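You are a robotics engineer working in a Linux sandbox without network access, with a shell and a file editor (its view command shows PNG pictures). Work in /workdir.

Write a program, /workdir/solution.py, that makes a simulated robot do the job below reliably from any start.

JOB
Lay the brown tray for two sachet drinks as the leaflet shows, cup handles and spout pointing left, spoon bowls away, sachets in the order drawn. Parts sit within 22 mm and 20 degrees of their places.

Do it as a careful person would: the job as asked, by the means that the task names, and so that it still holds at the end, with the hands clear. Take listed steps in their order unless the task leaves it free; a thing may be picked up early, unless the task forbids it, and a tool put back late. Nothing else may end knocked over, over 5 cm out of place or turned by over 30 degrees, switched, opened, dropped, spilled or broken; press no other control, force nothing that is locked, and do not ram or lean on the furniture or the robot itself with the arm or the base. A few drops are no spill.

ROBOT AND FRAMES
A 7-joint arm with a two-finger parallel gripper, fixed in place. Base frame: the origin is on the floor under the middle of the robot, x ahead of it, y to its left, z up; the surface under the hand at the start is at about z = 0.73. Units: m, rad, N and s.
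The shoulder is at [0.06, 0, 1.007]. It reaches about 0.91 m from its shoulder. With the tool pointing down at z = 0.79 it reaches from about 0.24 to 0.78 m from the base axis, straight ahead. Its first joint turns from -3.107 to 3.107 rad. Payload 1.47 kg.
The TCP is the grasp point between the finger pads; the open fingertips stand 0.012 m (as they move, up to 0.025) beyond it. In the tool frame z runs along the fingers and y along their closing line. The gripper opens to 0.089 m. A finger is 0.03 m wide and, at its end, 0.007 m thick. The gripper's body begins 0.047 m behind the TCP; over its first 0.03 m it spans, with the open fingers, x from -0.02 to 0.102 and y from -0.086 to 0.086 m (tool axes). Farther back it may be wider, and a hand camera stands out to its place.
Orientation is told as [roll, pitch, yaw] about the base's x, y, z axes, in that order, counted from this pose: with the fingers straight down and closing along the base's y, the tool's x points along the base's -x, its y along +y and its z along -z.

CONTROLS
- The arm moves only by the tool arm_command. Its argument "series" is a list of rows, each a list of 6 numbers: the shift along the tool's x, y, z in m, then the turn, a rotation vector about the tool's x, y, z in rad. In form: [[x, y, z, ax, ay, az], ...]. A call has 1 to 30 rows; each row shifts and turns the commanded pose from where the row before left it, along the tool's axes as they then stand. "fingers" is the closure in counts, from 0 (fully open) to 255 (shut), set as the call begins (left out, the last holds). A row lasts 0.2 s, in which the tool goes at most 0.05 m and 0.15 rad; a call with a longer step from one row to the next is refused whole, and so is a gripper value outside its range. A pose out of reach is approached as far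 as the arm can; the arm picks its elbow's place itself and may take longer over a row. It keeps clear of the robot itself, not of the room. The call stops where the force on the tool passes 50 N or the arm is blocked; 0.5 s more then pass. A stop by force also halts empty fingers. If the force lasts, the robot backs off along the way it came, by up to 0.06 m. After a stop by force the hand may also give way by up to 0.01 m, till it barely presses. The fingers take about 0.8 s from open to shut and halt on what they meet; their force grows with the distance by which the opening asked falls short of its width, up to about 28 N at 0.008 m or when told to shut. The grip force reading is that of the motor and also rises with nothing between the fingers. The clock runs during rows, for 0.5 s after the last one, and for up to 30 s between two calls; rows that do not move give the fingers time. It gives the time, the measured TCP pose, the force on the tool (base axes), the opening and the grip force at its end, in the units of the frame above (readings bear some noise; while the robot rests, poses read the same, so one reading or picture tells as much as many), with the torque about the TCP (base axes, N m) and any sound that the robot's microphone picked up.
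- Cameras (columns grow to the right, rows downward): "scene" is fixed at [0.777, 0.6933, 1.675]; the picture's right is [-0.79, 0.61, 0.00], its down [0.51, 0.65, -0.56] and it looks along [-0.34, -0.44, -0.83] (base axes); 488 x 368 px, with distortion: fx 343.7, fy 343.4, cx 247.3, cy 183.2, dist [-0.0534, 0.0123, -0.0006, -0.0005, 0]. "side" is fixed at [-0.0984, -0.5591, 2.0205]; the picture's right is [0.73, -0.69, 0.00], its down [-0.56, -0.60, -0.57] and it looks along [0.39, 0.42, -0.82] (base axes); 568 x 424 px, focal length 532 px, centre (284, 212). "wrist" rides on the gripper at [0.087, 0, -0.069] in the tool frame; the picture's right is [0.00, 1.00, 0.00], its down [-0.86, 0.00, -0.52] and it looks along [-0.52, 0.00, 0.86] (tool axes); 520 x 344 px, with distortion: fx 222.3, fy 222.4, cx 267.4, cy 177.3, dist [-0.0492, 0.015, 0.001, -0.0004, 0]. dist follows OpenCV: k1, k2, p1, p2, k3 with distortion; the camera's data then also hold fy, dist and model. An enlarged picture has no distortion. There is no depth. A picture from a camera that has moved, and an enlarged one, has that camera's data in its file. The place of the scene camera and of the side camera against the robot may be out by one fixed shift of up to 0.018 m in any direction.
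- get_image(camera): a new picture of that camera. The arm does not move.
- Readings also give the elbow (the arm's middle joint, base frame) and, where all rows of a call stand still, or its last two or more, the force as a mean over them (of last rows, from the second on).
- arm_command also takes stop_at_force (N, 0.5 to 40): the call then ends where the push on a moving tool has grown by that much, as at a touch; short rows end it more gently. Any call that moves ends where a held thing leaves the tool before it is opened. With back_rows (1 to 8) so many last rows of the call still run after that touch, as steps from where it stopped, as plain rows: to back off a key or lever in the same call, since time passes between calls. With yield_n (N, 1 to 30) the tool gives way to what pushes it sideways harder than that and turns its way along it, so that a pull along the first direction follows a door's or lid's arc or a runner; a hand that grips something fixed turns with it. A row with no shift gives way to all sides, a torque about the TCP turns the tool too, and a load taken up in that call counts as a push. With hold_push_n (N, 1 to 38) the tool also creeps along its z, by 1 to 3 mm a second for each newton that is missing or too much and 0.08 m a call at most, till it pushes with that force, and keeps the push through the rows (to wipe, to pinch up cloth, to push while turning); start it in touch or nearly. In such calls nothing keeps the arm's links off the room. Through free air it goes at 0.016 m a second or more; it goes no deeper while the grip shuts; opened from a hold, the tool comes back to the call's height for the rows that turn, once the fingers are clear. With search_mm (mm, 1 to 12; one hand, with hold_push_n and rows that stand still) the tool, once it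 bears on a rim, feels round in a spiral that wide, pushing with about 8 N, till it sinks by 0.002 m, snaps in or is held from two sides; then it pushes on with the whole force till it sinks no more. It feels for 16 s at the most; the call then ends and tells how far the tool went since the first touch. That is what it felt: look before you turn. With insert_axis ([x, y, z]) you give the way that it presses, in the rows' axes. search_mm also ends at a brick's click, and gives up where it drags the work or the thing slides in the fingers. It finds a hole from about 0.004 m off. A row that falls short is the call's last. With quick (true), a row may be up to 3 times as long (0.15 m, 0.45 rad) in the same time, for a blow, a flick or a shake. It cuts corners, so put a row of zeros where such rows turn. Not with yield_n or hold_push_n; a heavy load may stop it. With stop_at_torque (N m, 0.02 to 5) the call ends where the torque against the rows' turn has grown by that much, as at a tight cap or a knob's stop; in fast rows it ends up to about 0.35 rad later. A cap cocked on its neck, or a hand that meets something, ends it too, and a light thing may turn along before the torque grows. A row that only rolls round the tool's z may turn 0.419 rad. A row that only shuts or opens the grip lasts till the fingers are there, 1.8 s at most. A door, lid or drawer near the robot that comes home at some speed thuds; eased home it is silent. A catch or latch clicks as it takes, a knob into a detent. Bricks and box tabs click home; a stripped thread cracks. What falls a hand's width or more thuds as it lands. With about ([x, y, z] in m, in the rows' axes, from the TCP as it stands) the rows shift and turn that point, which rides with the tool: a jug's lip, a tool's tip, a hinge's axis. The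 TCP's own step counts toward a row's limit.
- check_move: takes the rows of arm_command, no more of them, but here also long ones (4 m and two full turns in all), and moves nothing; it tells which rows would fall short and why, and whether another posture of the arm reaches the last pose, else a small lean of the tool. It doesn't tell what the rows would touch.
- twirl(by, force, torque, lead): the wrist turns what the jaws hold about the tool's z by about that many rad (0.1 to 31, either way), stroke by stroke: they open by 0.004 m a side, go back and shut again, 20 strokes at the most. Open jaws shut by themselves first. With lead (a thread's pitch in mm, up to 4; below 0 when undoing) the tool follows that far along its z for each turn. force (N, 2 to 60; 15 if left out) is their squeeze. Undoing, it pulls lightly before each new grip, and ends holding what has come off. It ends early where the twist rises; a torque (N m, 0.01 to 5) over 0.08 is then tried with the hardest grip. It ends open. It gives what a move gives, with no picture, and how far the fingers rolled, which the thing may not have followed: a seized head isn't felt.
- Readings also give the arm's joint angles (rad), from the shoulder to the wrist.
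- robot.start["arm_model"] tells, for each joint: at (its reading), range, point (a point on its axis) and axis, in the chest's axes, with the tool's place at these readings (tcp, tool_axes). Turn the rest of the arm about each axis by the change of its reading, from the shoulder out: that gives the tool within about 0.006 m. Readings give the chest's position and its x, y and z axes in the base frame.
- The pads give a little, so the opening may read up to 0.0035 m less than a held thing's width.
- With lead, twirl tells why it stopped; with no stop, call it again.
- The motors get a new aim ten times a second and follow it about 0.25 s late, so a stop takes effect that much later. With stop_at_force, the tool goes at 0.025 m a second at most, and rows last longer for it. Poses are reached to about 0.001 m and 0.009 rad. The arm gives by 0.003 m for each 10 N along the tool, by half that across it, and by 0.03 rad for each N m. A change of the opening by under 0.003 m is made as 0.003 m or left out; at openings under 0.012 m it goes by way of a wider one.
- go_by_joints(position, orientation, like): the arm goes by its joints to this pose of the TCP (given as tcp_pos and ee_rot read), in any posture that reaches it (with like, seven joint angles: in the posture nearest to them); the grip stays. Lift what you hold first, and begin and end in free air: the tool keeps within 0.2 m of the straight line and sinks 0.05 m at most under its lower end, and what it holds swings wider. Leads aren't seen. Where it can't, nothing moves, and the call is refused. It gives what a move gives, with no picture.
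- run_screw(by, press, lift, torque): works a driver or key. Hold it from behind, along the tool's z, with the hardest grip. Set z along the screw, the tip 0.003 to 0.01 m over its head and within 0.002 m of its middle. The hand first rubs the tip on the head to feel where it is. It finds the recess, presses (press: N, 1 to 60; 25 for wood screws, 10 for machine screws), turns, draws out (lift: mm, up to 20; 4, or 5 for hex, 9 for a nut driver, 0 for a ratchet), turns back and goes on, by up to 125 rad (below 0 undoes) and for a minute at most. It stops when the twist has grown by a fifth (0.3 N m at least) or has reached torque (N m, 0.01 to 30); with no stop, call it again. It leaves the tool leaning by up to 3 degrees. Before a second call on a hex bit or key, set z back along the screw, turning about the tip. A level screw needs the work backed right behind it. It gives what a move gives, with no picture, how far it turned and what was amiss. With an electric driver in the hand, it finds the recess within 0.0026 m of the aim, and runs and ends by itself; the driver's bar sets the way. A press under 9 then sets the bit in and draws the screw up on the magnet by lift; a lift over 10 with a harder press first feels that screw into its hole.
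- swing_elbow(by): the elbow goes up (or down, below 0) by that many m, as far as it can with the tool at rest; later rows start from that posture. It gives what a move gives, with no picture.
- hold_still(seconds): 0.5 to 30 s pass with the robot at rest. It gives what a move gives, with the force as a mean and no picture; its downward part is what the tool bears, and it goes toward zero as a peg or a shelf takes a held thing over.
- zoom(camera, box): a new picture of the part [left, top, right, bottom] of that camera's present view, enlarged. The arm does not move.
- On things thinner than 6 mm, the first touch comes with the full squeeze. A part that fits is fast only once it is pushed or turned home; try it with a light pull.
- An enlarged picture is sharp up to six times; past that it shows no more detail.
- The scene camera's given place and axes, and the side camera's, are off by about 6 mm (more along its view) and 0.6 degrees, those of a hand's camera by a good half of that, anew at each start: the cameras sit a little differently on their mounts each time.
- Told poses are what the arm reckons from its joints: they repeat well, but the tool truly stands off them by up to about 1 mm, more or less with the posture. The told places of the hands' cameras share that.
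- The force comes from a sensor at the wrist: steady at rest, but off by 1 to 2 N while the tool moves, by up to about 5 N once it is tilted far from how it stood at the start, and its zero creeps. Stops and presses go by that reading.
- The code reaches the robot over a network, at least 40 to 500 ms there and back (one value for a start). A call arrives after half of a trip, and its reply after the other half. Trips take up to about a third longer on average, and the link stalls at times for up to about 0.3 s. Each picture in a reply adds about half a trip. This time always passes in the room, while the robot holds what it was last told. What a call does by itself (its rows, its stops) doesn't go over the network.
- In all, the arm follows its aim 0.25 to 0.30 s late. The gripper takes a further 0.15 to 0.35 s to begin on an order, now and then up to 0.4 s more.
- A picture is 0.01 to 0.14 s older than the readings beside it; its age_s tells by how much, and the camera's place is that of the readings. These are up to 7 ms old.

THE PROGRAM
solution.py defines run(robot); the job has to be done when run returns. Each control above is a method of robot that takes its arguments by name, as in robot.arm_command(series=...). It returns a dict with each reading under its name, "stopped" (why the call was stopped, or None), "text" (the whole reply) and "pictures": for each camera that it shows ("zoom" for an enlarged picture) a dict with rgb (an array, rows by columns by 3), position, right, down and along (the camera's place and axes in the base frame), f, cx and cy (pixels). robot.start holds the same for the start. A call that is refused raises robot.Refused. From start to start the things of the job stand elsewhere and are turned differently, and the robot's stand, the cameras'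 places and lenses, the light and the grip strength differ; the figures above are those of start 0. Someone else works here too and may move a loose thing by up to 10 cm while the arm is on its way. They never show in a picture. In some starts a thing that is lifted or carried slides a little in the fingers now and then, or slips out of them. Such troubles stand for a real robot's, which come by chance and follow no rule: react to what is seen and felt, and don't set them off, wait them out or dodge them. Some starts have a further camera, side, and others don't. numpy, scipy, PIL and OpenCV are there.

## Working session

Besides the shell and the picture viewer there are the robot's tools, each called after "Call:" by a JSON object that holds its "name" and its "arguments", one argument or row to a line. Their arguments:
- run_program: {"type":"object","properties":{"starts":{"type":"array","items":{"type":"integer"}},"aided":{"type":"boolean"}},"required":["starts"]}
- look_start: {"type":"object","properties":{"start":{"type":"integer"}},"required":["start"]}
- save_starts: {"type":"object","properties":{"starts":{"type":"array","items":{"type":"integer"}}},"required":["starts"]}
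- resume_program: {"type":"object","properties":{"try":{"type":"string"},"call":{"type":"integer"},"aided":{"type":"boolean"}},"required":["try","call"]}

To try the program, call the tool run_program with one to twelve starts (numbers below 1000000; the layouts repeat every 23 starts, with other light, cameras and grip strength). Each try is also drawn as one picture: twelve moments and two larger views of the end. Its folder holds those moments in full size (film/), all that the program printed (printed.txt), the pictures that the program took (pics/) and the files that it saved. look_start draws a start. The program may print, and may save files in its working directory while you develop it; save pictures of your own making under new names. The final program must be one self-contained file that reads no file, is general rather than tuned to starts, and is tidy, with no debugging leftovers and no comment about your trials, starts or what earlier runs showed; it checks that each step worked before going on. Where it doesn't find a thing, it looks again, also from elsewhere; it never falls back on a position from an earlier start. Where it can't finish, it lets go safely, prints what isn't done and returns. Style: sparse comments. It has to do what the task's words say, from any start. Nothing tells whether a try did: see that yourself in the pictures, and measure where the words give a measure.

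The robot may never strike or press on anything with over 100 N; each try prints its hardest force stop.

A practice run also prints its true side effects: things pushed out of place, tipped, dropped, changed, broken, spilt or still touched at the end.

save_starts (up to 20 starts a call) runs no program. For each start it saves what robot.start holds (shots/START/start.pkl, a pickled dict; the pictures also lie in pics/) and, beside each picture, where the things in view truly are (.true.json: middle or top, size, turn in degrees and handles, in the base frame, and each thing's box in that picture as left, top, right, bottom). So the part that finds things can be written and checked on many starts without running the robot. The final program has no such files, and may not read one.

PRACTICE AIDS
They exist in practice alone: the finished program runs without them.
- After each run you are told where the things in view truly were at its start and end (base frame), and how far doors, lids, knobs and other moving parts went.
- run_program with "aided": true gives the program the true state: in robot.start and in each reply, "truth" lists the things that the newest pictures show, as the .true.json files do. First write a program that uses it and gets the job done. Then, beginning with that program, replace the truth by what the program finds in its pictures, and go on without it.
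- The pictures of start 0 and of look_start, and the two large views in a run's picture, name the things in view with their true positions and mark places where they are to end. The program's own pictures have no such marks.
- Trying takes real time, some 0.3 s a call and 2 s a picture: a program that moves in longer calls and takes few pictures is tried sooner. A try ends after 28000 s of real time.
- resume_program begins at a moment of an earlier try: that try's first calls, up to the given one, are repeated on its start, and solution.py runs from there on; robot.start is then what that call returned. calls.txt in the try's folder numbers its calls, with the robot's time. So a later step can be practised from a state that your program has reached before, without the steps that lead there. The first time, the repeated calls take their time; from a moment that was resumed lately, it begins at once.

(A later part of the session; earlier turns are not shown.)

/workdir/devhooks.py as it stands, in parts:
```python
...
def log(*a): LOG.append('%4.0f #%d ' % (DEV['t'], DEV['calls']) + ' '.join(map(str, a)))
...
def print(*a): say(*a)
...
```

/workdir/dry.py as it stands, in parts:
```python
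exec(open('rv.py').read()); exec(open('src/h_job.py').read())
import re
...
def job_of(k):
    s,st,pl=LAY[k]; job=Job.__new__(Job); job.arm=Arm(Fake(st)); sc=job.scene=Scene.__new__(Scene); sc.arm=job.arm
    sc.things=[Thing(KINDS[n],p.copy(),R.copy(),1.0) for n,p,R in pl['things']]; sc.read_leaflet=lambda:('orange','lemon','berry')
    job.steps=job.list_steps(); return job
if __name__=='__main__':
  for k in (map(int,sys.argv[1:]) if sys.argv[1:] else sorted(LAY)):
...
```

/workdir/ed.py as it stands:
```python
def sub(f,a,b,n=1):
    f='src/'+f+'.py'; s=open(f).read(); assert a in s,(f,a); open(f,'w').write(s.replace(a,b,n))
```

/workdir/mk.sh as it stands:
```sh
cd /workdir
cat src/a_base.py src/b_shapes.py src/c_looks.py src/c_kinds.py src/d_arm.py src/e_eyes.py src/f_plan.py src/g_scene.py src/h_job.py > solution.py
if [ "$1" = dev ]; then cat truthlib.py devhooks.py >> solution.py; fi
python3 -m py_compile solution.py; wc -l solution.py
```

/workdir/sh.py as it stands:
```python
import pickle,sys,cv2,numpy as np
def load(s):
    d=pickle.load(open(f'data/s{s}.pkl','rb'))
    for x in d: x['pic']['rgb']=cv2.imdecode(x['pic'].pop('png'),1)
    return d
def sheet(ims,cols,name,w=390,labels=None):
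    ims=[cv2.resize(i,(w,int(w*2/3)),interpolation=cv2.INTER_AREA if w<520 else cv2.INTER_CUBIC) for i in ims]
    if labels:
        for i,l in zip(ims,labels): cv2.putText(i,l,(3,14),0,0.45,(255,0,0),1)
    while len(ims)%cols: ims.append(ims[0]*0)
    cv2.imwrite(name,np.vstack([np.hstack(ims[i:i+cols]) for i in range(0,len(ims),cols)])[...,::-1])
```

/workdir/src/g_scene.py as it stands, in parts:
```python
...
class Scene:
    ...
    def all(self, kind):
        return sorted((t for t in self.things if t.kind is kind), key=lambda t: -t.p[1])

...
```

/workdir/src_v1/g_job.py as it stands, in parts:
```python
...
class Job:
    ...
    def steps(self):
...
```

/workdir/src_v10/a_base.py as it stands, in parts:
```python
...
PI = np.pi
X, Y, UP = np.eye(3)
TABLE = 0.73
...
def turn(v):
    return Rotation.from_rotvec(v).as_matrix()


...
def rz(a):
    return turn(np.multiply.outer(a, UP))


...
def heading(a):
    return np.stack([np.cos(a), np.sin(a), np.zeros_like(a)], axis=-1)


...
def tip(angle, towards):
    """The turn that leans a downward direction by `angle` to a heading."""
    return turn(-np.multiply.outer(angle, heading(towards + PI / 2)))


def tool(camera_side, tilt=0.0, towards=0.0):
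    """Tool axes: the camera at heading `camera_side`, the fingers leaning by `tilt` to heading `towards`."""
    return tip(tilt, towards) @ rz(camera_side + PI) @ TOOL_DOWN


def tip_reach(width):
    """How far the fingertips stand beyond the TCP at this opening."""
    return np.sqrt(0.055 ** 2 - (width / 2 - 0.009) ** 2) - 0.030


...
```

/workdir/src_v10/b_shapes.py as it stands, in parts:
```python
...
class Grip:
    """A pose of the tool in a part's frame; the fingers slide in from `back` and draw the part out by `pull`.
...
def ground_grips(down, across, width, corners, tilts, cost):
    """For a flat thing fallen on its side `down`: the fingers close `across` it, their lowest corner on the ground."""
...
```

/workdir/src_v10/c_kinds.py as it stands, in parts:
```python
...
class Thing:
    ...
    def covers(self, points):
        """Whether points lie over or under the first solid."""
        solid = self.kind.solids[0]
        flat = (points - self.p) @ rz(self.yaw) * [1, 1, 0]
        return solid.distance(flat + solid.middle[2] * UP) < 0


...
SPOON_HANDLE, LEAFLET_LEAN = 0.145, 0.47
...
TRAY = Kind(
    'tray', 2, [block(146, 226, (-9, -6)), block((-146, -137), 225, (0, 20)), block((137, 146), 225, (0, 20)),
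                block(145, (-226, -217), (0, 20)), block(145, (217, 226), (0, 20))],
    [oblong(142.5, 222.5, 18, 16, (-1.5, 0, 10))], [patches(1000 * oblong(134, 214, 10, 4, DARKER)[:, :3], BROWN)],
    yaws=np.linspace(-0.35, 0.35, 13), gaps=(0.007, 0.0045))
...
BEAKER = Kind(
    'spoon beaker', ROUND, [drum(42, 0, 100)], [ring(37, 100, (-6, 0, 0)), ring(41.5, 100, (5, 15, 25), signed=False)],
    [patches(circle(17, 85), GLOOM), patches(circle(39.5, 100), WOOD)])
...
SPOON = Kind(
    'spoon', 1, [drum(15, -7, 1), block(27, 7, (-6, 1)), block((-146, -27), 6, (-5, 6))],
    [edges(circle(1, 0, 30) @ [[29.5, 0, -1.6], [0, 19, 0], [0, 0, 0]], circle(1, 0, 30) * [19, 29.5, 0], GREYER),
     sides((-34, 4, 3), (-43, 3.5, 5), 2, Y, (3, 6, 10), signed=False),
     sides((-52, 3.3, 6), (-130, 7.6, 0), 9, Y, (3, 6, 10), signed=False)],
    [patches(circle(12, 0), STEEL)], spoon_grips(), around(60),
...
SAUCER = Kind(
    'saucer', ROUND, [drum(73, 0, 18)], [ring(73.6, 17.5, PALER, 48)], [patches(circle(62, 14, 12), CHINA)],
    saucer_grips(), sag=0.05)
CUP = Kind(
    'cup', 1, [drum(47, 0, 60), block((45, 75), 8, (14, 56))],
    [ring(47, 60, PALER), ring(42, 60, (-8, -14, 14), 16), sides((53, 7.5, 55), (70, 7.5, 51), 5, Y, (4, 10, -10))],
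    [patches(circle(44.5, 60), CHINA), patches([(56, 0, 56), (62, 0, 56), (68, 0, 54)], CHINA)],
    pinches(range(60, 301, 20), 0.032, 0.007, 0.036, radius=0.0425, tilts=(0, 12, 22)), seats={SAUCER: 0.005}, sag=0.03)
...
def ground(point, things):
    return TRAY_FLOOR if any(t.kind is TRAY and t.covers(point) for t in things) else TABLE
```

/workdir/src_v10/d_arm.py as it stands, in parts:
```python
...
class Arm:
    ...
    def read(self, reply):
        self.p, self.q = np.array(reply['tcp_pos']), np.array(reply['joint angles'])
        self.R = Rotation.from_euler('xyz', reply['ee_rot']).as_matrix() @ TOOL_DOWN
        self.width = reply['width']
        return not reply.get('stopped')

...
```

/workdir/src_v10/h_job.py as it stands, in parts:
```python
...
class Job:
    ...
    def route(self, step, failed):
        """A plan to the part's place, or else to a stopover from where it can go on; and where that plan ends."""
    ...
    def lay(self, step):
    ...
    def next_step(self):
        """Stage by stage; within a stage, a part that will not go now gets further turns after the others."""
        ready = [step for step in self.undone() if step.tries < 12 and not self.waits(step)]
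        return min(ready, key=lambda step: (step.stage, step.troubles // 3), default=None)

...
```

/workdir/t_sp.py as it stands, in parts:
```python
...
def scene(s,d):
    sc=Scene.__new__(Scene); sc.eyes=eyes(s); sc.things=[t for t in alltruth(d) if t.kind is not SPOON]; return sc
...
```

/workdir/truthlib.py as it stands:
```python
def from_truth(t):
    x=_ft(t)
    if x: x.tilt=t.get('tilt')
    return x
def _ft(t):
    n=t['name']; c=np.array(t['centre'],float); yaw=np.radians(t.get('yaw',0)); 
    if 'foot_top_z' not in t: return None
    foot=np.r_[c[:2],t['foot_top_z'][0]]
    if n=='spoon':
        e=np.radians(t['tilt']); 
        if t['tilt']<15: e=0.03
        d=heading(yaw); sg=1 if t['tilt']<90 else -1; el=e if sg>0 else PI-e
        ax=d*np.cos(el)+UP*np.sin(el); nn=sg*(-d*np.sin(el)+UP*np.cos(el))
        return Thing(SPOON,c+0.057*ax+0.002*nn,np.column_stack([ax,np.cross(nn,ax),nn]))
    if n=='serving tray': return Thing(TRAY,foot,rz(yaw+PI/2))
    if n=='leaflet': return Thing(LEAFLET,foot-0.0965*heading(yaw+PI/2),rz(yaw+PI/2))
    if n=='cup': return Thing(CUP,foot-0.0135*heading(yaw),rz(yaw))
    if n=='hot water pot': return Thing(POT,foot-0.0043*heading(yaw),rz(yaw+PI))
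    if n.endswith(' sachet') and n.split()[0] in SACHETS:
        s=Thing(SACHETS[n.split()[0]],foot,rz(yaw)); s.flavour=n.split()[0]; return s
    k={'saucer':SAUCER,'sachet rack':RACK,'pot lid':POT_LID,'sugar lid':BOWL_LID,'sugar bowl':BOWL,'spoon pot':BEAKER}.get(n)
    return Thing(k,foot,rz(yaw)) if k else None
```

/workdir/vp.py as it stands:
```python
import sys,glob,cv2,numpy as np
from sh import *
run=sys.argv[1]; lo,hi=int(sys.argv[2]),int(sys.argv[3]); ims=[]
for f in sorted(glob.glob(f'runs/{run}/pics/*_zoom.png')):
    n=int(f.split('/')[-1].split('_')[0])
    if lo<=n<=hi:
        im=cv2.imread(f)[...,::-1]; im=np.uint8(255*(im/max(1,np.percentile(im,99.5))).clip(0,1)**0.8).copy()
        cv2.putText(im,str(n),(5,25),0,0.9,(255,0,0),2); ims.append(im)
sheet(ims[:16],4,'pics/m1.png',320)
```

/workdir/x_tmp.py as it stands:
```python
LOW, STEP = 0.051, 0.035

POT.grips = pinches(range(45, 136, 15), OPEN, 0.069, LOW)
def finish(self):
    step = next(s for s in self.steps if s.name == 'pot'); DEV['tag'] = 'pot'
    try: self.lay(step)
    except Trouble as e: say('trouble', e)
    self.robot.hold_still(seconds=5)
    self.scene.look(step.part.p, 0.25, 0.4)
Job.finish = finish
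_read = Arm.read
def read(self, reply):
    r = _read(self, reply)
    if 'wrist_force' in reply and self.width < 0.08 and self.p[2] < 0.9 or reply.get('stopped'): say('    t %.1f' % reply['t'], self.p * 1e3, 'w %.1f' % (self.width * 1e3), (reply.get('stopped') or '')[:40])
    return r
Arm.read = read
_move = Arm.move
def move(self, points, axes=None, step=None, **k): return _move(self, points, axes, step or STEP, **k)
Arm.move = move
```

```bash
cd /workdir; cat > /tmp/e2.py <<'EOF'
from ed import sub
sub('b_shapes', """    for slope, side, skew in itertools.product(np.radians([50, 35, 65, 80, 95, 110, 15]), (PI, 0), (0, 0.15, -0.15, 0.28, -0.28)):
        R = tool(side, slope, PI) @ turn(skew * X)
        p = 0.006 * np.array([-np.cos(slope), 0, np.sin(slope)]) - (tip_reach(0.038) - 0.009) * R[:, 2]
        grips.append(Grip(p, R, 0.05, 0.038, abs(slope - 0.87) + 0.6 * (side == 0) + 20 * abs(skew),
                          back=-0.03 * R[:, 2], pull=(0.03, 0, 0), skew=skew))
    return (grips + ground_grips(-UP, Y, 0.011, [(x, 0, -4) for x in (-80, -60, -105)], (0, 20, -20), 8)
            + ground_grips(UP, Y, 0.011, [(x, 0, 11) for x in (-65, -80)], (0, 20, -20, -35, -50), 8))
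""", """    slopes = np.radians([50, 35, 65, 80, 95, 110, 15, 130, 150])
    for slope, side, skew in itertools.product(slopes, (PI, 0), (0, 0.15, -0.15, 0.28, -0.28)):
        R = tool(side, slope, PI) @ turn(skew * X)
        p = 0.006 * np.array([-np.cos(slope), 0, np.sin(slope)]) - (tip_reach(0.038) - 0.009) * R[:, 2]
        grips.append(Grip(p, R, 0.05, 0.038, abs(slope - 0.87) + 0.6 * (side == 0) + 20 * abs(skew) + 8 * (slope > 2),
                          back=-0.03 * R[:, 2], pull=(0.03, 0, 0), skew=skew))
    return (grips + ground_grips(-UP, Y, 0.011, [(x, 0, -4) for x in (-80, -60, -105)], (0, 20, -20), 8)
            + ground_grips(UP, Y, 0.011, [(-82, 0, 11)], (0, 20, -20, -35, -50), 8))
""")
sub('f_plan', """    shifts, tilts = np.zeros((1, 3)), np.eye(3)[None]
""", """    if kind is SPOON and goal.R[2, 0] > 0.5:
        # It is let go steeply, with its handle in the beaker, and falls into its lean.
        goal = Thing(kind, goal.p - 0.02 * heading(goal.yaw) + 0.073 * UP, tip(0.34, goal.yaw) @ goal.R)
    shifts, tilts = np.zeros((1, 3)), np.eye(3)[None]
""")
sub('h_job', """                R = rz(yaw) @ turn(-1.3 * Y) @ turn(roll * X)
                yield Thing(kind, beaker.p + R[:, 0] * [0.12, 0.12, 0.195], R, fallen=True)
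""", """                R = rz(yaw) @ SPOON_LEAN @ turn(roll * X)
                yield Thing(kind, beaker.p + 0.052 * heading(yaw) + 0.125 * UP, R, fallen=True)
""")
sub('h_job', """            if part.kind is SPOON or any(make_plan""", """            if any(make_plan""")
sub('h_job', """                onward += [stop] * (not stop.fallen)
""", """                onward.append(stop)
""")
sub('c_kinds', """SPOON_HANDLE, LEAFLET_LEAN = 0.145, 0.47
""", """SPOON_HANDLE, SPOON_LEAN, LEAFLET_LEAN = 0.145, turn(-0.96 * Y), 0.47
""")
sub('g_scene', "np.float32(rz(yaws) @ turn(-0.96 * Y))", "np.float32(rz(yaws) @ SPOON_LEAN)")
EOF
PYTHONPATH=. python3 /tmp/e2.py; sh mk.sh
cat > tsp4.py <<'EOF'
import os
V=os.environ.get('V','src')
src=open('dry.py').read().split("if __name__")[0]
exec(src.replace("src/h_job",V+"/h_job").replace("exec(open('rv.py').read())","exec(open('rv.py').read().replace(\"exec(open('vt.py').read())\",\"exec(open('vt.py').read().replace('src/',V+'/'))\"))"))
rng=np.random.default_rng(1)
def hops(job,st):
    r=''
    for n in range(4):
        try: plan,goal=job.route(st,[])
        except Trouble: return r+'X'
        if not goal.fallen: return r+'.'
        st.part.p,st.part.R=goal.p,goal.R
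        if goal.R[2,0]>0.5:
            r+='bB'[goal.R[2,2]<0]+'%d'%round(goal.yaw/PI*2)
            b=job.scene.all(BEAKER)[0]; st.part.p=b.p+0.052*heading(goal.yaw)+0.125*UP; st.part.R=rz(goal.yaw)@turn(-0.96*Y)@turn(PI*(goal.R[2,2]<0)*X)
        else: r+='t'
    return r+'?'
for k in map(int,sys.argv[1:]):
    out=[]; t0=time.time(); rng=np.random.default_rng(k)
    for trial in range(9):
        job=job_of(k); sc=job.scene; job.spots=[t.p+0.005*UP*(t.kind is TRAY) for t in sc.things if t.kind in (TRAY,SAUCER,CUP)]
        g=job.goal(job.steps[0]); job.steps[0].part.p,job.steps[0].part.R=g.p,g.R
        st=job.steps[1]; b=sc.all(BEAKER)[0]; st.part.fallen=True
        if trial<6:
            while True:
                p=sc.all(TRAY)[0].p+[rng.uniform(-.05,.12),rng.uniform(-.05,.5),0]; R=rz(rng.uniform(-PI,PI) if trial%2 else rng.uniform(-.6,.6))@turn(0.1*Y)@turn(PI*X)
                pts=p+np.outer(np.linspace(-.145,.03,12),R[:,0])*[1,1,0]
                tr=sc.all(TRAY)[0]
                if not any(t.covers(pts).any() for t in sc.things if t is not tr and t is not st.part) and len(set(tr.covers(pts)))==1: break
            p[2]=ground(p,sc.things)+0.002; st.part.p,st.part.R=p,R
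        else:
            yaw=(PI/2,PI/4,0)[trial-6]; st.part.p=b.p+0.052*heading(yaw)+0.125*UP; st.part.R=rz(yaw)@turn(-0.96*Y)@turn(PI*X)
        out.append(hops(job,st))
    print(k,'%.0fs'%(time.time()-t0),' '.join(out),flush=True)
EOF
export OMP_NUM_THREADS=1; (V=src_v10 python3 tsp4.py 0 3 6 13 11 14 18 20 > o1.txt 2>&1 &); timeout 550 python3 tsp4.py 0 3 6 13 11 14 18 20 > o2.txt 2>&1; cat o1.txt; echo; cat o2.txt
```

```text
1290 solution.py
Traceback (most recent call last):
  File "/workdir/tsp4.py", line 33, in <module>
    out.append(hops(job,st))
               ~~~~^^^^^^^^
  File "/workdir/tsp4.py", line 14, in hops
    r+='bB'[goal.R[2,2]<0]+'%d'%round(goal.yaw/PI*2)
       ~~~~^^^^^^^^^^^^^^^
TypeError: string indices must be integers, not 'numpy.bool'

Traceback (most recent call last):
  File "/workdir/tsp4.py", line 33, in <module>
    out.append(hops(job,st))
               ~~~~^^^^^^^^
  File "/workdir/tsp4.py", line 14, in hops
    r+='bB'[goal.R[2,2]<0]+'%d'%round(goal.yaw/PI*2)
       ~~~~^^^^^^^^^^^^^^^
TypeError: string indices must be integers, not 'numpy.bool'
```

```bash
cd /workdir; sed -i "s/'bB'\[goal.R\[2,2\]<0\]/'bB'[int(goal.R[2,2]<0)]/" tsp4.py; export OMP_NUM_THREADS=1; (V=src_v10 timeout 550 python3 tsp4.py 0 3 6 13 11 14 18 20 > o1.txt 2>&1 &); timeout 550 python3 tsp4.py 0 3 6 13 11 14 18 20 > o2.txt 2>&1; cat o1.txt; echo; cat o2.txt
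```

```text
0 37s b2. B1X b2. b-1. b2. B1X X X X
3 34s b2. b2. b2. b2. b2. b2. . X X
6 14s b2. b2. X b2. b2. b2. X X X
13 41s X b2. b2. b2. b2. b2. X X X
11 21s b2. B1. b2. b2. b2. b2. . X .
14 10s b2. X b2. b2. X b2. . X X
18 20s tb2. B1X tb2. B1X B1X b2. X X X
20 8s tb2. b2. X b2. X b2. X X X

0 39s b2. tb2. b2. b2. b2. tb2. b2. b2. b2.
3 43s b2. b2. B1. b2. b2. B1. . b2. b2.
6 39s b2. b2. X b2. B1b2. B1b2. b2. b2. b2.
13 56s X b2. b2. B1b2. b2. b2. b2. b2. b2.
11 25s b2. B1. B1. b2. b2. b2. . b2. .
14 56s B1. X b2. B1. X b2. . b2. b2.
18 63s B1b2. B1b2. tb2. b2. b2. b2. b2. b2. b2.
20 88s tb2. b2. X b2. X b2. b2. b2. b2.
```

```bash
cd /workdir; cat > callof.py <<'EOF'
import sys,glob
run=sys.argv[1]; pics=sorted(int(f.split('/')[-1].split('_')[0]) for f in glob.glob(f'runs/{run}/pics/*_zoom.png'))
calls=[l.split() for l in open(f'runs/{run}/calls.txt') if 'zoom' in l]
print(len(pics),len(calls))
for p,c in zip(pics,calls):
    if int(sys.argv[2])<=p<=int(sys.argv[3]): print(p,c[0],c[1],end=' | ')
EOF
python3 callof.py 070_start841 409 444; echo; python3 callof.py 070_start838 290 400; echo; grep -n "end rack\|LAY left cup\|fit.*rack\|LAY pot\|fit.* pot \|end pot" runs/071_start841/log.txt runs/071_start838/log.txt | cut -c1-120
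```

```text
254 254
409 364 664.8 | 411 366 666.6 | 414 368 669.1 | 416 370 671.0 | 432 385 706.8 | 434 387 709.8 | 436 389 718.2 | 438 391 720.3 | 440 393 723.5 | 442 395 725.2 | 444 397 727.4 | 
384 384
291 252 490.2 | 293 254 492.5 | 295 256 495.4 | 297 258 497.9 | 299 260 501.0 | 301 262 503.3 | 307 267 514.2 | 315 275 530.4 | 317 277 532.9 | 320 279 535.9 | 322 281 538.2 | 324 283 555.4 | 326 285 557.6 | 341 298 618.9 | 343 300 621.3 | 345 302 624.0 | 347 304 626.2 | 349 306 641.5 | 352 308 643.9 | 366 321 694.1 | 368 323 696.6 | 370 325 699.2 | 372 327 701.4 | 374 329 716.8 | 377 331 719.1 | 379 333 735.0 | 381 335 737.5 | 383 337 740.4 | 385 339 742.7 | 388 341 767.9 | 390 343 770.2 | 392 345 797.6 | 394 347 800.4 | 396 349 802.5 | 398 351 807.5 | 
runs/071_start841/log.txt:8:  87 #52   fit[25] pot lid 0.71 at [376.2 528.2 730. ] moved [ 0.1 -4.2  0. ] yaw 0 tilt 0 e
runs/071_start841/log.txt:10:  98 #60   fit[29] pot 0.60 at [696.3 389.5 730. ] moved [-1.3 -3.4  0. ] yaw 79 tilt 0 err
runs/071_start841/log.txt:11: 106 #64   fit[31] rack 0.76 at [ 562.5 -484.   730. ] moved [0.2 3.5 0. ] yaw 143 tilt 0 e
runs/071_start841/log.txt:65: 429 #249 LAY pot
runs/071_start841/log.txt:67: 438 #257   fit[95] pot 0.59 at [696.  389.5 730. ] moved [-0.3 -0.1  0. ] yaw 79 tilt 0 er
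runs/071_start841/log.txt:71: 467 #273   fit[98] pot 0.62 at [560.4  -6.8 735. ] moved [ 1.3 -0.9  0. ] yaw 90 tilt 0 er
runs/071_start841/log.txt:72: 467 #273    end pot [ 1.3 -0.9  0. ] yaw -0 tilt 0 True
runs/071_start841/log.txt:75: 478 #281   fit[102] rack 0.76 at [ 562.7 -484.2  730. ] moved [ 0.2 -0.2  0. ] yaw 143 til
runs/071_start841/log.txt:79: 516 #298   fit[105] rack 0.79 at [556.7 181.6 735. ] moved [ 0.4 -0.5  0. ] yaw 0 tilt 0 e
runs/071_start841/log.txt:80: 516 #298    end rack [ 0.4 -0.5  0. ] yaw -0 tilt 0 True
runs/071_start841/log.txt:81: 516 #298 LAY left cup
runs/071_start841/log.txt:112: 659 #386 LAY pot lid
runs/071_start841/log.txt:113: 663 #390   fit[134] pot 0.48 at [560.4  -6.1 735. ] moved [0.  0.7 0. ] yaw 90 tilt 0 err
runs/071_start841/log.txt:114: 668 #394   fit[136] pot lid 0.73 at [376.6 528.4 730. ] moved [0.3 0.2 0. ] yaw 0 tilt 0 
runs/071_start841/log.txt:118: 699 #410   fit[139] pot lid 0.61 at [562.2  -7.  821. ] moved [ 1.8 -0.9  0. ] yaw 0 tilt
runs/071_start841/log.txt:119: 699 #410    end pot lid [ 1.8 -0.9  0. ] yaw 0 tilt 0 True
runs/071_start841/log.txt:121: 704 #414   fit[141] rack 0.79 at [556.9 181.8 735. ] moved [0.2 0.2 0. ] yaw 0 tilt 0 err
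runs/071_start841/log.txt:129: 749 #437   fit[147] rack 0.71 at [555.5 181.9 735. ] moved [-1.5  0.1  0. ] yaw 1 tilt 0 
runs/071_start841/log.txt:137: 794 #460   fit[153] rack 0.55 at [550.9 181.5 735. ] moved [-4.6 -0.4  0. ] yaw 1 tilt 0 
runs/071_start841/log.txt:150: 864 #507   fit[171] pot 0.28 at [560.6  -6.1 735. ] moved [ 0.2 -0.   0. ] yaw 90 tilt 0 
runs/071_start841/log.txt:151: 869 #511   fit[173] rack 0.38 at [549.4 180.9 735. ] moved [-1.5 -0.6  0. ] yaw 0 tilt 0 
runs/071_start841/log.txt:155: 887 #527   fit[181] pot lid 0.71 at [562.   -6.8 821. ] moved [-0.4  0.2  0. ] yaw 0 tilt
runs/071_start838/log.txt:8:  98 #52   fit[25] pot lid 0.71 at [281.  503.9 730. ] moved [1.8 0.8 0. ] yaw 0 tilt 0 err 
runs/071_start838/log.txt:10: 113 #62   fit[29] pot 0.50 at [696.  325.3 730. ] moved [3.1 2.1 0. ] yaw -146 tilt 0 err 
runs/071_start838/log.txt:11: 119 #66   fit[31] rack 0.68 at [ 444.2 -474.6  730. ] moved [-3.9 -2.4  0. ] yaw 8 tilt 0 
runs/071_start838/log.txt:65: 480 #252 LAY pot
runs/071_start838/log.txt:67: 492 #260   fit[95] pot 0.53 at [696.3 325.4 730. ] moved [0.3 0.2 0. ] yaw -146 tilt 0 err
runs/071_start838/log.txt:71: 525 #277   fit[98] pot 0.57 at [510.7 -53.7 735. ] moved [0.7 0.2 0. ] yaw 91 tilt 0 err [
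runs/071_start838/log.txt:72: 525 #277    end pot [0.7 0.2 0. ] yaw 1 tilt 0 True
runs/071_start838/log.txt:75: 536 #285   fit[102] rack 0.67 at [ 443.9 -474.6  730. ] moved [-0.2  0.   0. ] yaw 8 tilt 
runs/071_start838/log.txt:79: 578 #302   fit[105] rack 0.78 at [509.1 136.1 735. ] moved [1. 2. 0.] yaw 0 tilt 0 err [0.
runs/071_start838/log.txt:80: 578 #302    end rack [1. 2. 0.] yaw 0 tilt 0 True
runs/071_start838/log.txt:81: 578 #302 LAY left cup
runs/071_start838/log.txt:105: 715 #374 LAY pot lid
runs/071_start838/log.txt:106: 720 #378   fit[128] pot 0.47 at [510.3 -52.6 735. ] moved [-0.4  1.   0. ] yaw 89 tilt 0 
runs/071_start838/log.txt:107: 726 #382   fit[130] pot lid 0.71 at [281.2 504.  730. ] moved [0.2 0.1 0. ] yaw 0 tilt 0 
runs/071_start838/log.txt:113: 750 #392 LAY pot lid
runs/071_start838/log.txt:114: 754 #396   fit[133] pot 0.47 at [510.6 -52.6 735. ] moved [0.3 0.  0. ] yaw 89 tilt 0 err
runs/071_start838/log.txt:115: 760 #400   fit[135] pot lid 0.67 at [336.  366.7 730. ] moved [-21.5  46.4   0. ] yaw 0 t
runs/071_start838/log.txt:116: 768 #404   fit[137] pot lid 0.71 at [336.  366.8 730. ] moved [-0.   0.2  0. ] yaw 0 tilt
runs/071_start838/log.txt:120: 806 #420   fit[140] pot lid 0.56 at [511.2 -51.5 821. ] moved [0.6 1.2 0. ] yaw 0 tilt 0 
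runs/071_start838/log.txt:121: 806 #420    end pot lid [0.6 1.2 0. ] yaw 0 tilt 0 True
runs/071_start838/log.txt:123: 811 #424   fit[142] rack 0.79 at [509.  136.2 735. ] moved [-0.1  0.2  0. ] yaw 0 tilt 0 
runs/071_start838/log.txt:131: 864 #447   fit[148] rack 0.71 at [507.5 136.4 735. ] moved [-1.5  0.2  0. ] yaw 1 tilt 0 
runs/071_start838/log.txt:139: 912 #470   fit[154] rack 0.49 at [505.4 137.  735. ] moved [-2.1  0.6  0. ] yaw 1 tilt 0 
runs/071_start838/log.txt:152: 996 #518   fit[172] pot 0.31 at [509.3 -51.3 735. ] moved [-1.3  1.3  0. ] yaw 89 tilt 0 
runs/071_start838/log.txt:153:1002 #522   fit[174] rack 0.33 at [503.4 137.4 735. ] moved [-2.   0.4  0. ] yaw 0 tilt 0 
runs/071_start838/log.txt:157:1024 #538   fit[182] pot lid 0.56 at [511.2 -51.6 821. ] moved [ 1.4 -1.4  0. ] yaw 0 tilt
```

```bash
cd /workdir; cat > x_sp.py <<'EOF'

_prep = Job.prepare
def prep(self):
    _prep(self); st = self.steps[1]; st.part.p = self.scene.all(BEAKER)[0].p + [0, 0.05, 0.125]; st.part.fallen = True; st.part.score = 0; st.troubles = 1
    self.steps = self.steps[:2]
Job.prepare = prep
EOF
EXTRA=x_sp.py python3 mkr.py 071_start841 105; python3 vp.py 070_start838 315 385
```

```text
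1389 solution.py
```

Call:
{"name": "resume_program", "arguments": {
  "try": "070_start841",
  "call": 391,
  "aided": true
}}

```text
start 841: the program ran to its end; ended at 876 s after 73 calls; force stops 0; side effects: none; picture: runs/074_start841/film.png
truly, at the start (base frame, m): serving tray middle [0.47, 0.04, 0.74], turned -90.0 degrees; saucer middle [0.362, 0.377, 0.739], turned -84.0 degrees; cup middle [0.544, 0.387, 0.76], turned 6.0 degrees; spoon middle [0.533, 0.507, 0.809], turned -171.0 degrees; saucer middle [0.357, -0.298, 0.739], turned -96.0 degrees; cup middle [0.529, -0.264, 0.76], turned 25.0 degrees; spoon middle [0.54, 0.526, 0.809], turned 127.0 degrees; sachet rack middle [0.562, -0.483, 0.746], turned -37.0 degrees; orange sachet middle [0.696, -0.275, 0.775], turned -90.0 degrees; lemon sachet middle [0.632, -0.275, 0.775], turned -90.0 degrees; berry sachet middle [0.664, -0.275, 0.775], turned -90.0 degrees; hot water pot middle [0.695, 0.386, 0.776], turned -102.0 degrees; pot lid middle [0.377, 0.529, 0.744], turned -36.0 degrees; sugar bowl middle [0.673, -0.432, 0.757], turned 63.0 degrees; sugar lid middle [0.333, -0.467, 0.743], turned 73.0 degrees; spoon pot middle [0.55, 0.512, 0.78], turned -105.0 degrees
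truly, at the end (base frame, m): serving tray middle [0.47, 0.04, 0.74], turned -90.0 degrees; saucer middle [0.406, 0.173, 0.744], turned 171.0 degrees; cup middle [0.544, 0.387, 0.76], turned 6.0 degrees; spoon middle [0.426, -0.135, 0.742], turned 0.0 degrees; saucer middle [0.412, -0.04, 0.744], turned -44.0 degrees; cup middle [0.529, -0.264, 0.76], turned 25.0 degrees; spoon middle [0.429, 0.074, 0.742], turned -1.0 degrees; sachet rack middle [0.557, 0.183, 0.751], turned 0.0 degrees; orange sachet middle [0.696, -0.275, 0.775], turned -90.0 degrees; lemon sachet middle [0.632, -0.275, 0.775], turned -90.0 degrees; berry sachet middle [0.664, -0.275, 0.775], turned -90.0 degrees; hot water pot middle [0.559, -0.01, 0.781], turned -90.0 degrees; pot lid middle [0.377, 0.529, 0.744], turned -36.0 degrees; sugar bowl middle [0.566, -0.133, 0.762], turned 78.0 degrees; sugar lid middle [0.333, -0.467, 0.743], turned 73.0 degrees; leaflet middle [0.787, 0.028, 0.863], turned -88.0 degrees
truly, parts that move: light switch rocker turns from -7 (shut) to 7 (open) degrees: 7 at the start, 7 to 7 on the way, 7 at the end
   stop left spoon [ -2.4 440.9 112. ] yaw 179 tilt 45 False
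The tray is laid.
t 875 calls 72 pics 24 cpu 33 real 88
```

View /workdir/pics/m1.png

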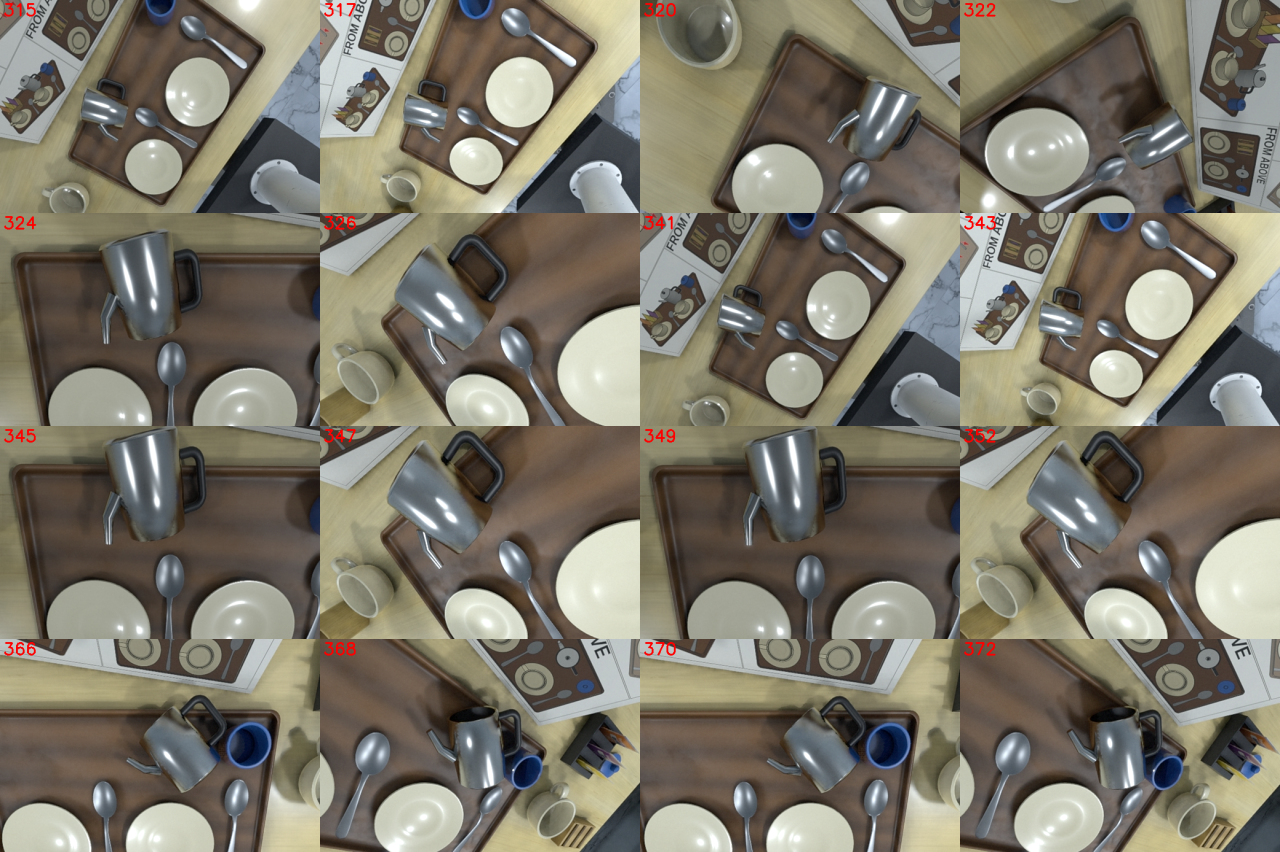

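```bash
cd /workdir; cat > x_pot.py <<'EOF'

_prep = Job.prepare
def prep(self):
    _prep(self); st = self.steps[5]; st.part.p = np.r_[self.arm.p[:2], TABLE]; st.part.fallen = True; st.part.score = 0; st.troubles = 1; st.tries = 12 - int(LIMIT)
    self.steps = self.steps[:6]
    for s in self.steps[:5]: s.part.score = 1
Job.prepare = prep
_finish = Job.finish
def finish(self):
    while step := self.next_step():
        step.tries += 1
        try: self.lay(step)
        except Trouble as trouble: step.troubles += 1; print(f'{step.name}: {trouble}')
Job.finish = finish
_move = Arm.move
def move(self, points, axes=None, step=0.035, **o):
    ok = _move(self, points, axes, step, **o); log('      move', len(points), ok, 'to', self.p * 1e3, 'short', (self.p - points[-1]) * 1e3, 'z', self.R[:, 2].round(2).tolist(), 'w %.1f' % (self.width * 1e3)); return ok
Arm.move = move
EOF
(echo "LIMIT = 4"; cat x_pot.py) > x_tmp.py; EXTRA=x_tmp.py python3 mkr.py 071_start838 95
```

```text
1389 solution.py
```

Call:
{"name": "resume_program", "arguments": {
  "try": "070_start838",
  "call": 273,
  "aided": true
}}

```text
start 838: the program ran to its end; ended at 656 s after 51 calls; force stops 0; side effects: none; picture: runs/075_start838/film.png
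truly, at the start (base frame, m): serving tray middle [0.42, -0.01, 0.74], turned -90.0 degrees; saucer middle [0.355, 0.307, 0.739], turned -92.0 degrees; cup middle [0.518, 0.31, 0.76], turned 5.0 degrees; spoon middle [0.462, 0.46, 0.809], turned -150.0 degrees; saucer middle [0.294, -0.358, 0.739], turned -89.0 degrees; cup middle [0.479, -0.314, 0.76], turned 25.0 degrees; spoon middle [0.461, 0.48, 0.809], turned 147.0 degrees; sachet rack middle [0.444, -0.475, 0.746], turned 8.0 degrees; orange sachet middle [0.646, -0.325, 0.775], turned -90.0 degrees; lemon sachet middle [0.582, -0.325, 0.775], turned -90.0 degrees; berry sachet middle [0.614, -0.325, 0.775], turned -90.0 degrees; hot water pot middle [0.699, 0.327, 0.776], turned 34.0 degrees; pot lid middle [0.281, 0.503, 0.743], turned 77.0 degrees; sugar bowl middle [0.558, -0.522, 0.757], turned -164.0 degrees; sugar lid middle [0.617, -0.431, 0.743], turned -78.0 degrees; leaflet middle [0.71, 0.003, 0.863], turned -98.0 degrees
truly, at the end (base frame, m): serving tray middle [0.42, -0.01, 0.74], turned -90.0 degrees; saucer middle [0.357, 0.126, 0.744], turned 149.0 degrees; cup middle [0.518, 0.31, 0.76], turned 5.0 degrees; spoon middle [0.379, -0.185, 0.742], turned 0.0 degrees; saucer middle [0.355, -0.079, 0.744], turned 5.0 degrees; cup middle [0.479, -0.314, 0.76], turned 25.0 degrees; spoon middle [0.376, 0.025, 0.742], turned 0.0 degrees; sachet rack middle [0.444, -0.475, 0.746], turned 8.0 degrees; orange sachet middle [0.646, -0.325, 0.775], turned -90.0 degrees; lemon sachet middle [0.582, -0.325, 0.775], turned -90.0 degrees; berry sachet middle [0.614, -0.325, 0.775], turned -90.0 degrees; hot water pot middle [0.509, -0.059, 0.781], turned -90.0 degrees; pot lid middle [0.281, 0.503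, 0.743], turned 77.0 degrees; sugar bowl middle [0.516, -0.18, 0.762], turned -152.0 degrees; sugar lid middle [0.617, -0.431, 0.743], turned -78.0 degrees; leaflet middle [0.71, 0.003, 0.863], turned -98.0 degrees
   end pot [-43.3 -22.7   0. ] yaw -25 tilt 0 False
The tray is laid.
t 655 calls 50 pics 15 cpu 41 real 83
```

```bash
cd /workdir; cut -c1-200 runs/075_start838/log.txt; python3 vp.py 075_start838 0 2000
```

```text
   0 #0 LAY pot
 533 #4   fit[1] tray 0.51 at [420.4  -8.1 730. ] moved [-1.6  0.8  0. ] yaw -0 tilt 0 err [0.4 1.9 0. ] yaw -0 truetilt 0 cpu 0.3
 538 #8   fit[3] pot 0.23 at [566.4  66.2 793.6] moved [ 95.5 -85.6  63.6] yaw 107 tilt 105  cpu 16.4
 559 #12   fit[5] pot 0.50 at [564.9  68.1 793.6] moved [-1.5  1.9  0. ] yaw 109 tilt 105  cpu 17.1
 559 #12    plan[0] tilt 56 open 89 cost 1.1 skew 0.0 h 0.86 cpu 2.1
 590 #15       move 3 True to [479.5  50.  775.1] short [-0.1 -0.9  0. ] z [0.81, -0.16, -0.56] w 88.9
 592 #16    shut 69.2
 594 #17       move 2 True to [480.3  51.8 864. ] short [0.7 0.9 0.2] z [0.81, -0.16, -0.56] w 67.6
 599 #18       move 20 True to [513.7 -50.2 863.4] short [ 0.2 -0.2 -0.4] z [-0.54, -0.6, -0.59] w 66.8
 602 #19       stopped stopped in row 6: the force on the tool changed by as much as was asked; the commanded pos w 66.8
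 602 #19       move 1 False to [513.  -50.  837.5] short [-0.5  0.   1.7] z [-0.55, -0.6, -0.59] w 66.8
 603 #20    set [-0.5 -0.1 13.9] w 66.8
 606 #21       move 1 True to [534.9 -26.2 863.1] short [ 0.2 -0.1 -0.1] z [-0.55, -0.6, -0.59] w 82.4
 607 #22       move 1 True to [534.5 -26.  913.1] short [-0.4  0.2  0. ] z [-0.55, -0.6, -0.59] w 82.4
 612 #26   fit[7] pot 0.38 at [466.7 -76.5 735. ] moved [-43.3 -22.7   0. ] yaw 65 tilt 0 err [0.9 0.6 0. ] yaw 0 truetilt 0 cpu 0.4
 612 #26    end pot [-43.3 -22.7   0. ] yaw -25 tilt 0 False
 612 #26 LAY pot
 617 #30   fit[9] tray 0.64 at [420.6  -8.8 730. ] moved [-1.3  0.   0. ] yaw -0 tilt 0 err [0.6 1.2 0. ] yaw -0 truetilt 0 cpu 0.2
 623 #34   fit[11] pot 0.52 at [466.7 -76.1 735. ] moved [-0.   0.4  0. ] yaw 65 tilt 0 err [0.9 1.  0. ] yaw 0 truetilt 0 cpu 0.4
 623 #34    plan[1] tilt 0 open 89 cost 0.0 skew 0.0 h 0.85 cpu 0.7
 632 #37       move 3 True to [466.9 -76.2 798.1] short [ 0.2 -0.1 -0.8] z [0.0, -0.0, -1.0] w 88.4
 635 #39    shut 73.6
 637 #40       move 2 True to [466.5 -75.7 849.2] short [-0.2  0.4  0.3] z [0.0, -0.0, -1.0] w 73.6
 642 #41       move 20 True to [510.  -54.4 848.2] short [ 0.  -0.5 -0.7] z [-0.0, 0.0, -1.0] w 73.6
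 644 #42       move 1 True to [509.1 -53.8 810.5] short [-0.9  0.1 -0.4] z [-0.0, 0.0, -1.0] w 73.6
 646 #43       move 1 True to [510.2 -54.7 798.6] short [ 0.2 -0.8 -0.3] z [0.0, -0.0, -1.0] w 73.6
 648 #44    set [ 0.3 -0.9  0.6] w 73.6
 649 #45       move 1 True to [510.6 -54.7 811.5] short [0.3 0.1 0. ] z [0.0, -0.01, -1.0] w 84.0
 651 #46       move 1 True to [510.2 -54.2 869.6] short [-0.4  0.5 -0.4] z [0.0, -0.01, -1.0] w 84.0
 655 #50   fit[14] pot 0.48 at [509.  -54.3 735. ] moved [-0.9 -0.4  0. ] yaw 89 tilt 0 err [0.  0.4 0. ] yaw -1 truetilt 0 cpu 0.4
 655 #50    end pot [-0.9 -0.4  0. ] yaw -1 tilt 0 True
 655 #50 The tray is laid.
 655 #50 t 655 calls 50 pics 15 cpu 41 real 83
```

```bash
cd /workdir; cat mkt.sh; cat topple.py; cat tpot2.py | head -40; grep -n "tilt" truthlib.py | cut -c1-220
```

```text
# usage: sh mkt.sh ROUNDS FULL
sh mk.sh dev >/dev/null; echo "ROUNDS, FULL = $1, $2" >> solution.py; cat topple.py >> solution.py; python3 -m py_compile solution.py


# dev only: topples the pot, so that the recovery can be practised
TOP = dict(rng=None, left=ROUNDS, round=0)
def topple(job, step):
    rng, arm, sc, part = TOP['rng'], job.arm, job.scene, step.part
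    sc.inspect(part); tray = sc.all(TRAY)[0]; others = [t for t in sc.things if t is not part]
    for _ in range(300):
        p = np.array([rng.uniform(0.55, 0.72), tray.p[1] + rng.uniform(0.15, 0.45), 0]); p[2] = ground(p, sc.things)
        b = np.array([[*(p + 0.06 * UP), 0.05]])
        if clearance(b[None], [t for t in others if t.kind is not TRAY])[0] < 0.0: continue
        g = Thing(POT, p + 0.015 * UP, rz(rng.uniform(0, 2 * PI)))
        if plan := make_plan(arm, part, g, sc.things, []): break
    job.take(part, plan, False)
    points, axes = plan.carry
    arm.move([plan.pull, points[0]], [plan.R, axes[0]], step=0.015); arm.move(points[1:], axes[1:])
    arm.feel([plan.lower[0][-1] + 0.01 * UP], plan.lower[1][-1:])
    options = [arm.R @ turn(a * Y) for a in rng.permutation([0.85, -0.85])]
    ok = [arm.model.inverse(arm.p[None], R[None])[1][0] and clearance(posed(hand(OPEN), arm.p[None], R[None]), others)[0] > 0 for R in options]
    arm.feel([arm.p], [options[int(np.argmax(ok))]], force=10)
    arm.grip(OPEN)
    arm.width = 0.0
    try: job.lost(part, plan)
    except Trouble: pass
    guess = part.p; sc.look(guess, 0.25, 0.4)
    ts = [t for t in SHOTS[-1]['truth'] if t['name'] == 'hot water pot']
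    say('TOPPLE[%d]' % (len(SHOTS) - 1), ts and (np.array(ts[0]['centre']) * 1e3, ts[0].get('tilt'), ts[0].get('yaw')))
    TOP['round'] += 1
def finish(self):
    TOP['rng'] = np.random.default_rng(int(np.asarray(self.robot.start['pictures']['wrist']['rgb'], dtype=np.int64).sum()))
    pot = next(s for s in self.steps if s.name == 'pot'); self.steps = [s for s in self.steps[:6] if s is pot or FULL]
    for step in self.steps[:-1]:
        for _ in range(4):
            with suppress(Trouble):
                if not self.sits(step): self.lay(step)
    for _ in range(ROUNDS):
        DEV['tag'] = 'pot'
        for _ in range(3):
            with suppress(Trouble): topple(self, pot); break
        pot.troubles, pot.failures = 0, []
        for i in range(7):
            try: self.lay(pot)
            except Trouble as e:
                pot.troubles += 1; say('  pot:', e)
                if 'nowhere' in str(e) or 'no way' in str(e): break
            if self.sits(pot): break
        say('RESULT', self.sits(pot), i + 1)
        if not self.sits(pot): break
Job.finish = finish
def err(f):
    ts = [t for t in SHOTS[-1]['truth'] if t['name'] == 'hot water pot' and 'centre' in t]
    if f.kind.name != 'pot' or not ts: return 0, ''
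    return 0, 'err %s truetilt %s yaw %s' % ((f.world([-0.0043, 0, 0.046]) - ts[0]['centre']) * 1e3, ts[0].get('tilt'), ts[0].get('yaw'))
_say = say
def say(*a): (log if str(a[0]).startswith(('  fit', 'SWEEP', '   sound')) else _say)(*a)
exec(open('dry.py').read().split("if __name__=='__main__':\n  for k")[0])
exec(open('tmove.py').read().split('\n',2)[2].split('bad=[]')[0])
N=int(os.environ.get('N',3)); tot=[]; bad=[]
for k in map(int,sys.argv[1:]):
    rng=np.random.default_rng(k+int(os.environ.get('SEED',0))); job=job_of(k); things=job.scene.things; job.spots=[t.p+0.005*UP*(t.kind is TRAY) for t in things if t.kind in(TRAY,SAUCER,CUP)]
    for step in job.steps[:5]+job.steps[6:7]+(job.steps[7:10]+job.steps[11:] if os.environ.get('LATE') else []): g=job.goal(step); step.part.p,step.part.R=g.p,g.R
    step=job.steps[5]; part=step.part; goal=job.goal(step); p0=part.p.copy()
    if not os.environ.get('LATE'): job.steps[6].part.p=job_of(k).steps[6].part.p
    for _ in range(N):
        for _ in range(500):
            c=p0+rng.uniform(0,1)**2*(goal.p-p0)+rng.uniform(0.04,0.1)*heading(rng.uniform(0,2*PI)); c[2]=ground(c,things)+0.036
            part.R=rz(rng.uniform(0,2*PI))@POT_ON_SIDE[rng.integers(2)]; part.p=c-0.046*part.R[:,2]; part.fallen=True
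            b=foot(part); b[:,:3]=part.world(b[:,:3])
            if min((s.distance(t.local(b[:,:3]))-b[:,3]).min() for t in things if t is not part for s in (t.kind.solids[1:] if t.kind is TRAY else t.kind.solids))>0 and c[0]<0.86: break
        res=[]; t0=time.time(); keep=[(t.kind.name,t.p,t.R) for t in things]
        for i in range(3):
            try: p,g=job.route(step,[])
            except Trouble: res.append('NO WAY'); bad.append(dict(k=k,things=keep,me=things.index(part))); break
            res.append('%s(t%.0f,z%.0f,h%.0f)'%('goal' if not g.fallen else 'upright' if g.R[2,2]>0.9 else 'lying',np.degrees(np.arccos(-p.grip.R[2,2])),1e3*(p.grip.p+(tip_reach(0.069)-0.012)*p.grip.R[:,2])[2],100*(p.carry[0][0,2]-TABLE))); part.p,part.R=g.p,g.R
            if not g.fallen: break
        R=keep[things.index(part)][2]
        print(k,(c[:2]*1e3).round(),'r %.0f'%(1e3*np.hypot(*c[:2])),'mouth %.0f'%np.degrees(wrap(azimuth(R[:,2])-azimuth(c))),*res,'%.0fs'%(time.time()-t0),flush=True); tot.append(res[-1]!='NO WAY')
print(np.mean(tot),len(tot)); pickle.dump(bad,open('data/badpot_%s.pkl'%sys.argv[1],'wb'))
3:    if x: x.tilt=t.get('tilt')
10:        e=np.radians(t['tilt']); 
11:        if t['tilt']<15: e=0.03
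12:        d=heading(yaw); sg=1 if t['tilt']<90 else -1; el=e if sg>0 else PI-e
```

```bash
cd /workdir; export OMP_NUM_THREADS=1; cp -r src /tmp/src_keep; (N=5 timeout 500 python3 tpot2.py 0 3 6 13 11 > o1.txt 2>&1 &) ; sleep 8; python3 - <<'EOF'
from ed import sub
sub('b_shapes', "ends = [*itertools.product((0.074, 0.085), range(30, 67, 12)),", "ends = [*itertools.product((0.05, 0.062), range(18, 67, 8)), *itertools.product((0.074, 0.085), range(30, 67, 12)),")
EOF
N=5 timeout 500 python3 tpot2.py 0 3 6 13 11 > o2.txt 2>&1; cp /tmp/src_keep/b_shapes.py src/; paste -d'|' o1.txt <(sed 's/.*mouth *-*[0-9]* //' o2.txt)
```

```text
0 [767. 314.] r 829 mouth -68 lying(t105,z2,h12) goal(t42,z85,h13) 5s|lying(t105,z2,h12) goal(t42,z85,h13) 9s
0 [632. 313.] r 705 mouth -5 NO WAY 26s|NO WAY 33s
0 [553.  30.] r 554 mouth -63 goal(t42,z85,h13) 2s|goal(t42,z85,h13) 3s
0 [652. 310.] r 722 mouth -9 lying(t105,z26,h12) goal(t54,z85,h13) 9s|lying(t105,z26,h12) goal(t54,z85,h13) 12s
0 [737. 393.] r 835 mouth -85 lying(t105,z2,h16) goal(t42,z85,h13) 9s|lying(t105,z2,h16) goal(t42,z85,h13) 11s
3 [768. 312.] r 829 mouth 97 goal(t54,z85,h13) 1s|goal(t54,z85,h13) 1s
3 [753. 346.] r 829 mouth 150 goal(t42,z85,h27) 4s|goal(t42,z85,h27) 4s
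3 [687. 355.] r 773 mouth -142 goal(t42,z85,h13) 1s|goal(t42,z85,h13) 1s
3 [653. 278.] r 709 mouth 57 goal(t66,z85,h13) 1s|goal(t66,z85,h13) 2s
3 [693. 276.] r 746 mouth 115 goal(t54,z85,h13) 1s|goal(t54,z85,h13) 2s
6 [603. 408.] r 728 mouth 11 lying(t105,z26,h12) goal(t42,z85,h13) 6s|lying(t105,z26,h12) goal(t42,z85,h13) 8s
6 [584. 386.] r 700 mouth -59 lying(t105,z26,h12) goal(t54,z74,h12) 9s|lying(t105,z26,h12) goal(t54,z74,h12) 12s
6 [721. 449.] r 850 mouth 61 lying(t90,z2,h18) goal(t54,z74,h12) 11s|lying(t90,z2,h18) goal(t54,z74,h12) 15s
6 [576. 441.] r 725 mouth 67 lying(t90,z12,h16) goal(t42,z85,h13) 6s|lying(t90,z12,h16) goal(t42,z85,h13) 9s
6 [724. 413.] r 833 mouth -129 lying(t90,z2,h16) goal(t42,z85,h13) 6s|lying(t90,z2,h16) goal(t42,z85,h13) 10s
13 [719. 314.] r 785 mouth -33 lying(t90,z12,h20) goal(t42,z85,h13) 6s|lying(t90,z12,h20) goal(t42,z85,h13) 10s
13 [700. 346.] r 780 mouth -95 lying(t105,z26,h12) goal(t54,z85,h13) 9s|lying(t105,z26,h12) goal(t54,z85,h13) 13s
13 [776. 336.] r 845 mouth -77 lying(t105,z26,h12) goal(t54,z85,h13) 9s|lying(t105,z26,h12) goal(t54,z85,h13) 11s
13 [742. 335.] r 815 mouth 177 goal(t30,z85,h14) 1s|goal(t30,z85,h14) 2s
13 [732. 296.] r 790 mouth -124 NO WAY 202s|NO WAY 194s
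11 [750. 256.] r 792 mouth 83 lying(t90,z12,h18) goal(t54,z85,h13) 9s|lying(t90,z12,h18) goal(t54,z85,h13) 12s
11 [721. 270.] r 770 mouth 57 goal(t66,z85,h13) 1s|goal(t66,z85,h13) 1s
11 [729. 390.] r 827 mouth -96 lying(t90,z2,h18) goal(t42,z85,h13) 8s|lying(t90,z2,h18) goal(t42,z85,h13) 10s
11 [691. 354.] r 776 mouth -35 lying(t90,z12,h16) goal(t54,z85,h13) 6s|lying(t90,z12,h16) goal(t54,z85,h13) 10s
11 [690. 202.] r 719 mouth 90 goal(t54,z85,h19) 2s|goal(t54,z85,h19) 3s
0.92 25|0.92 25
```

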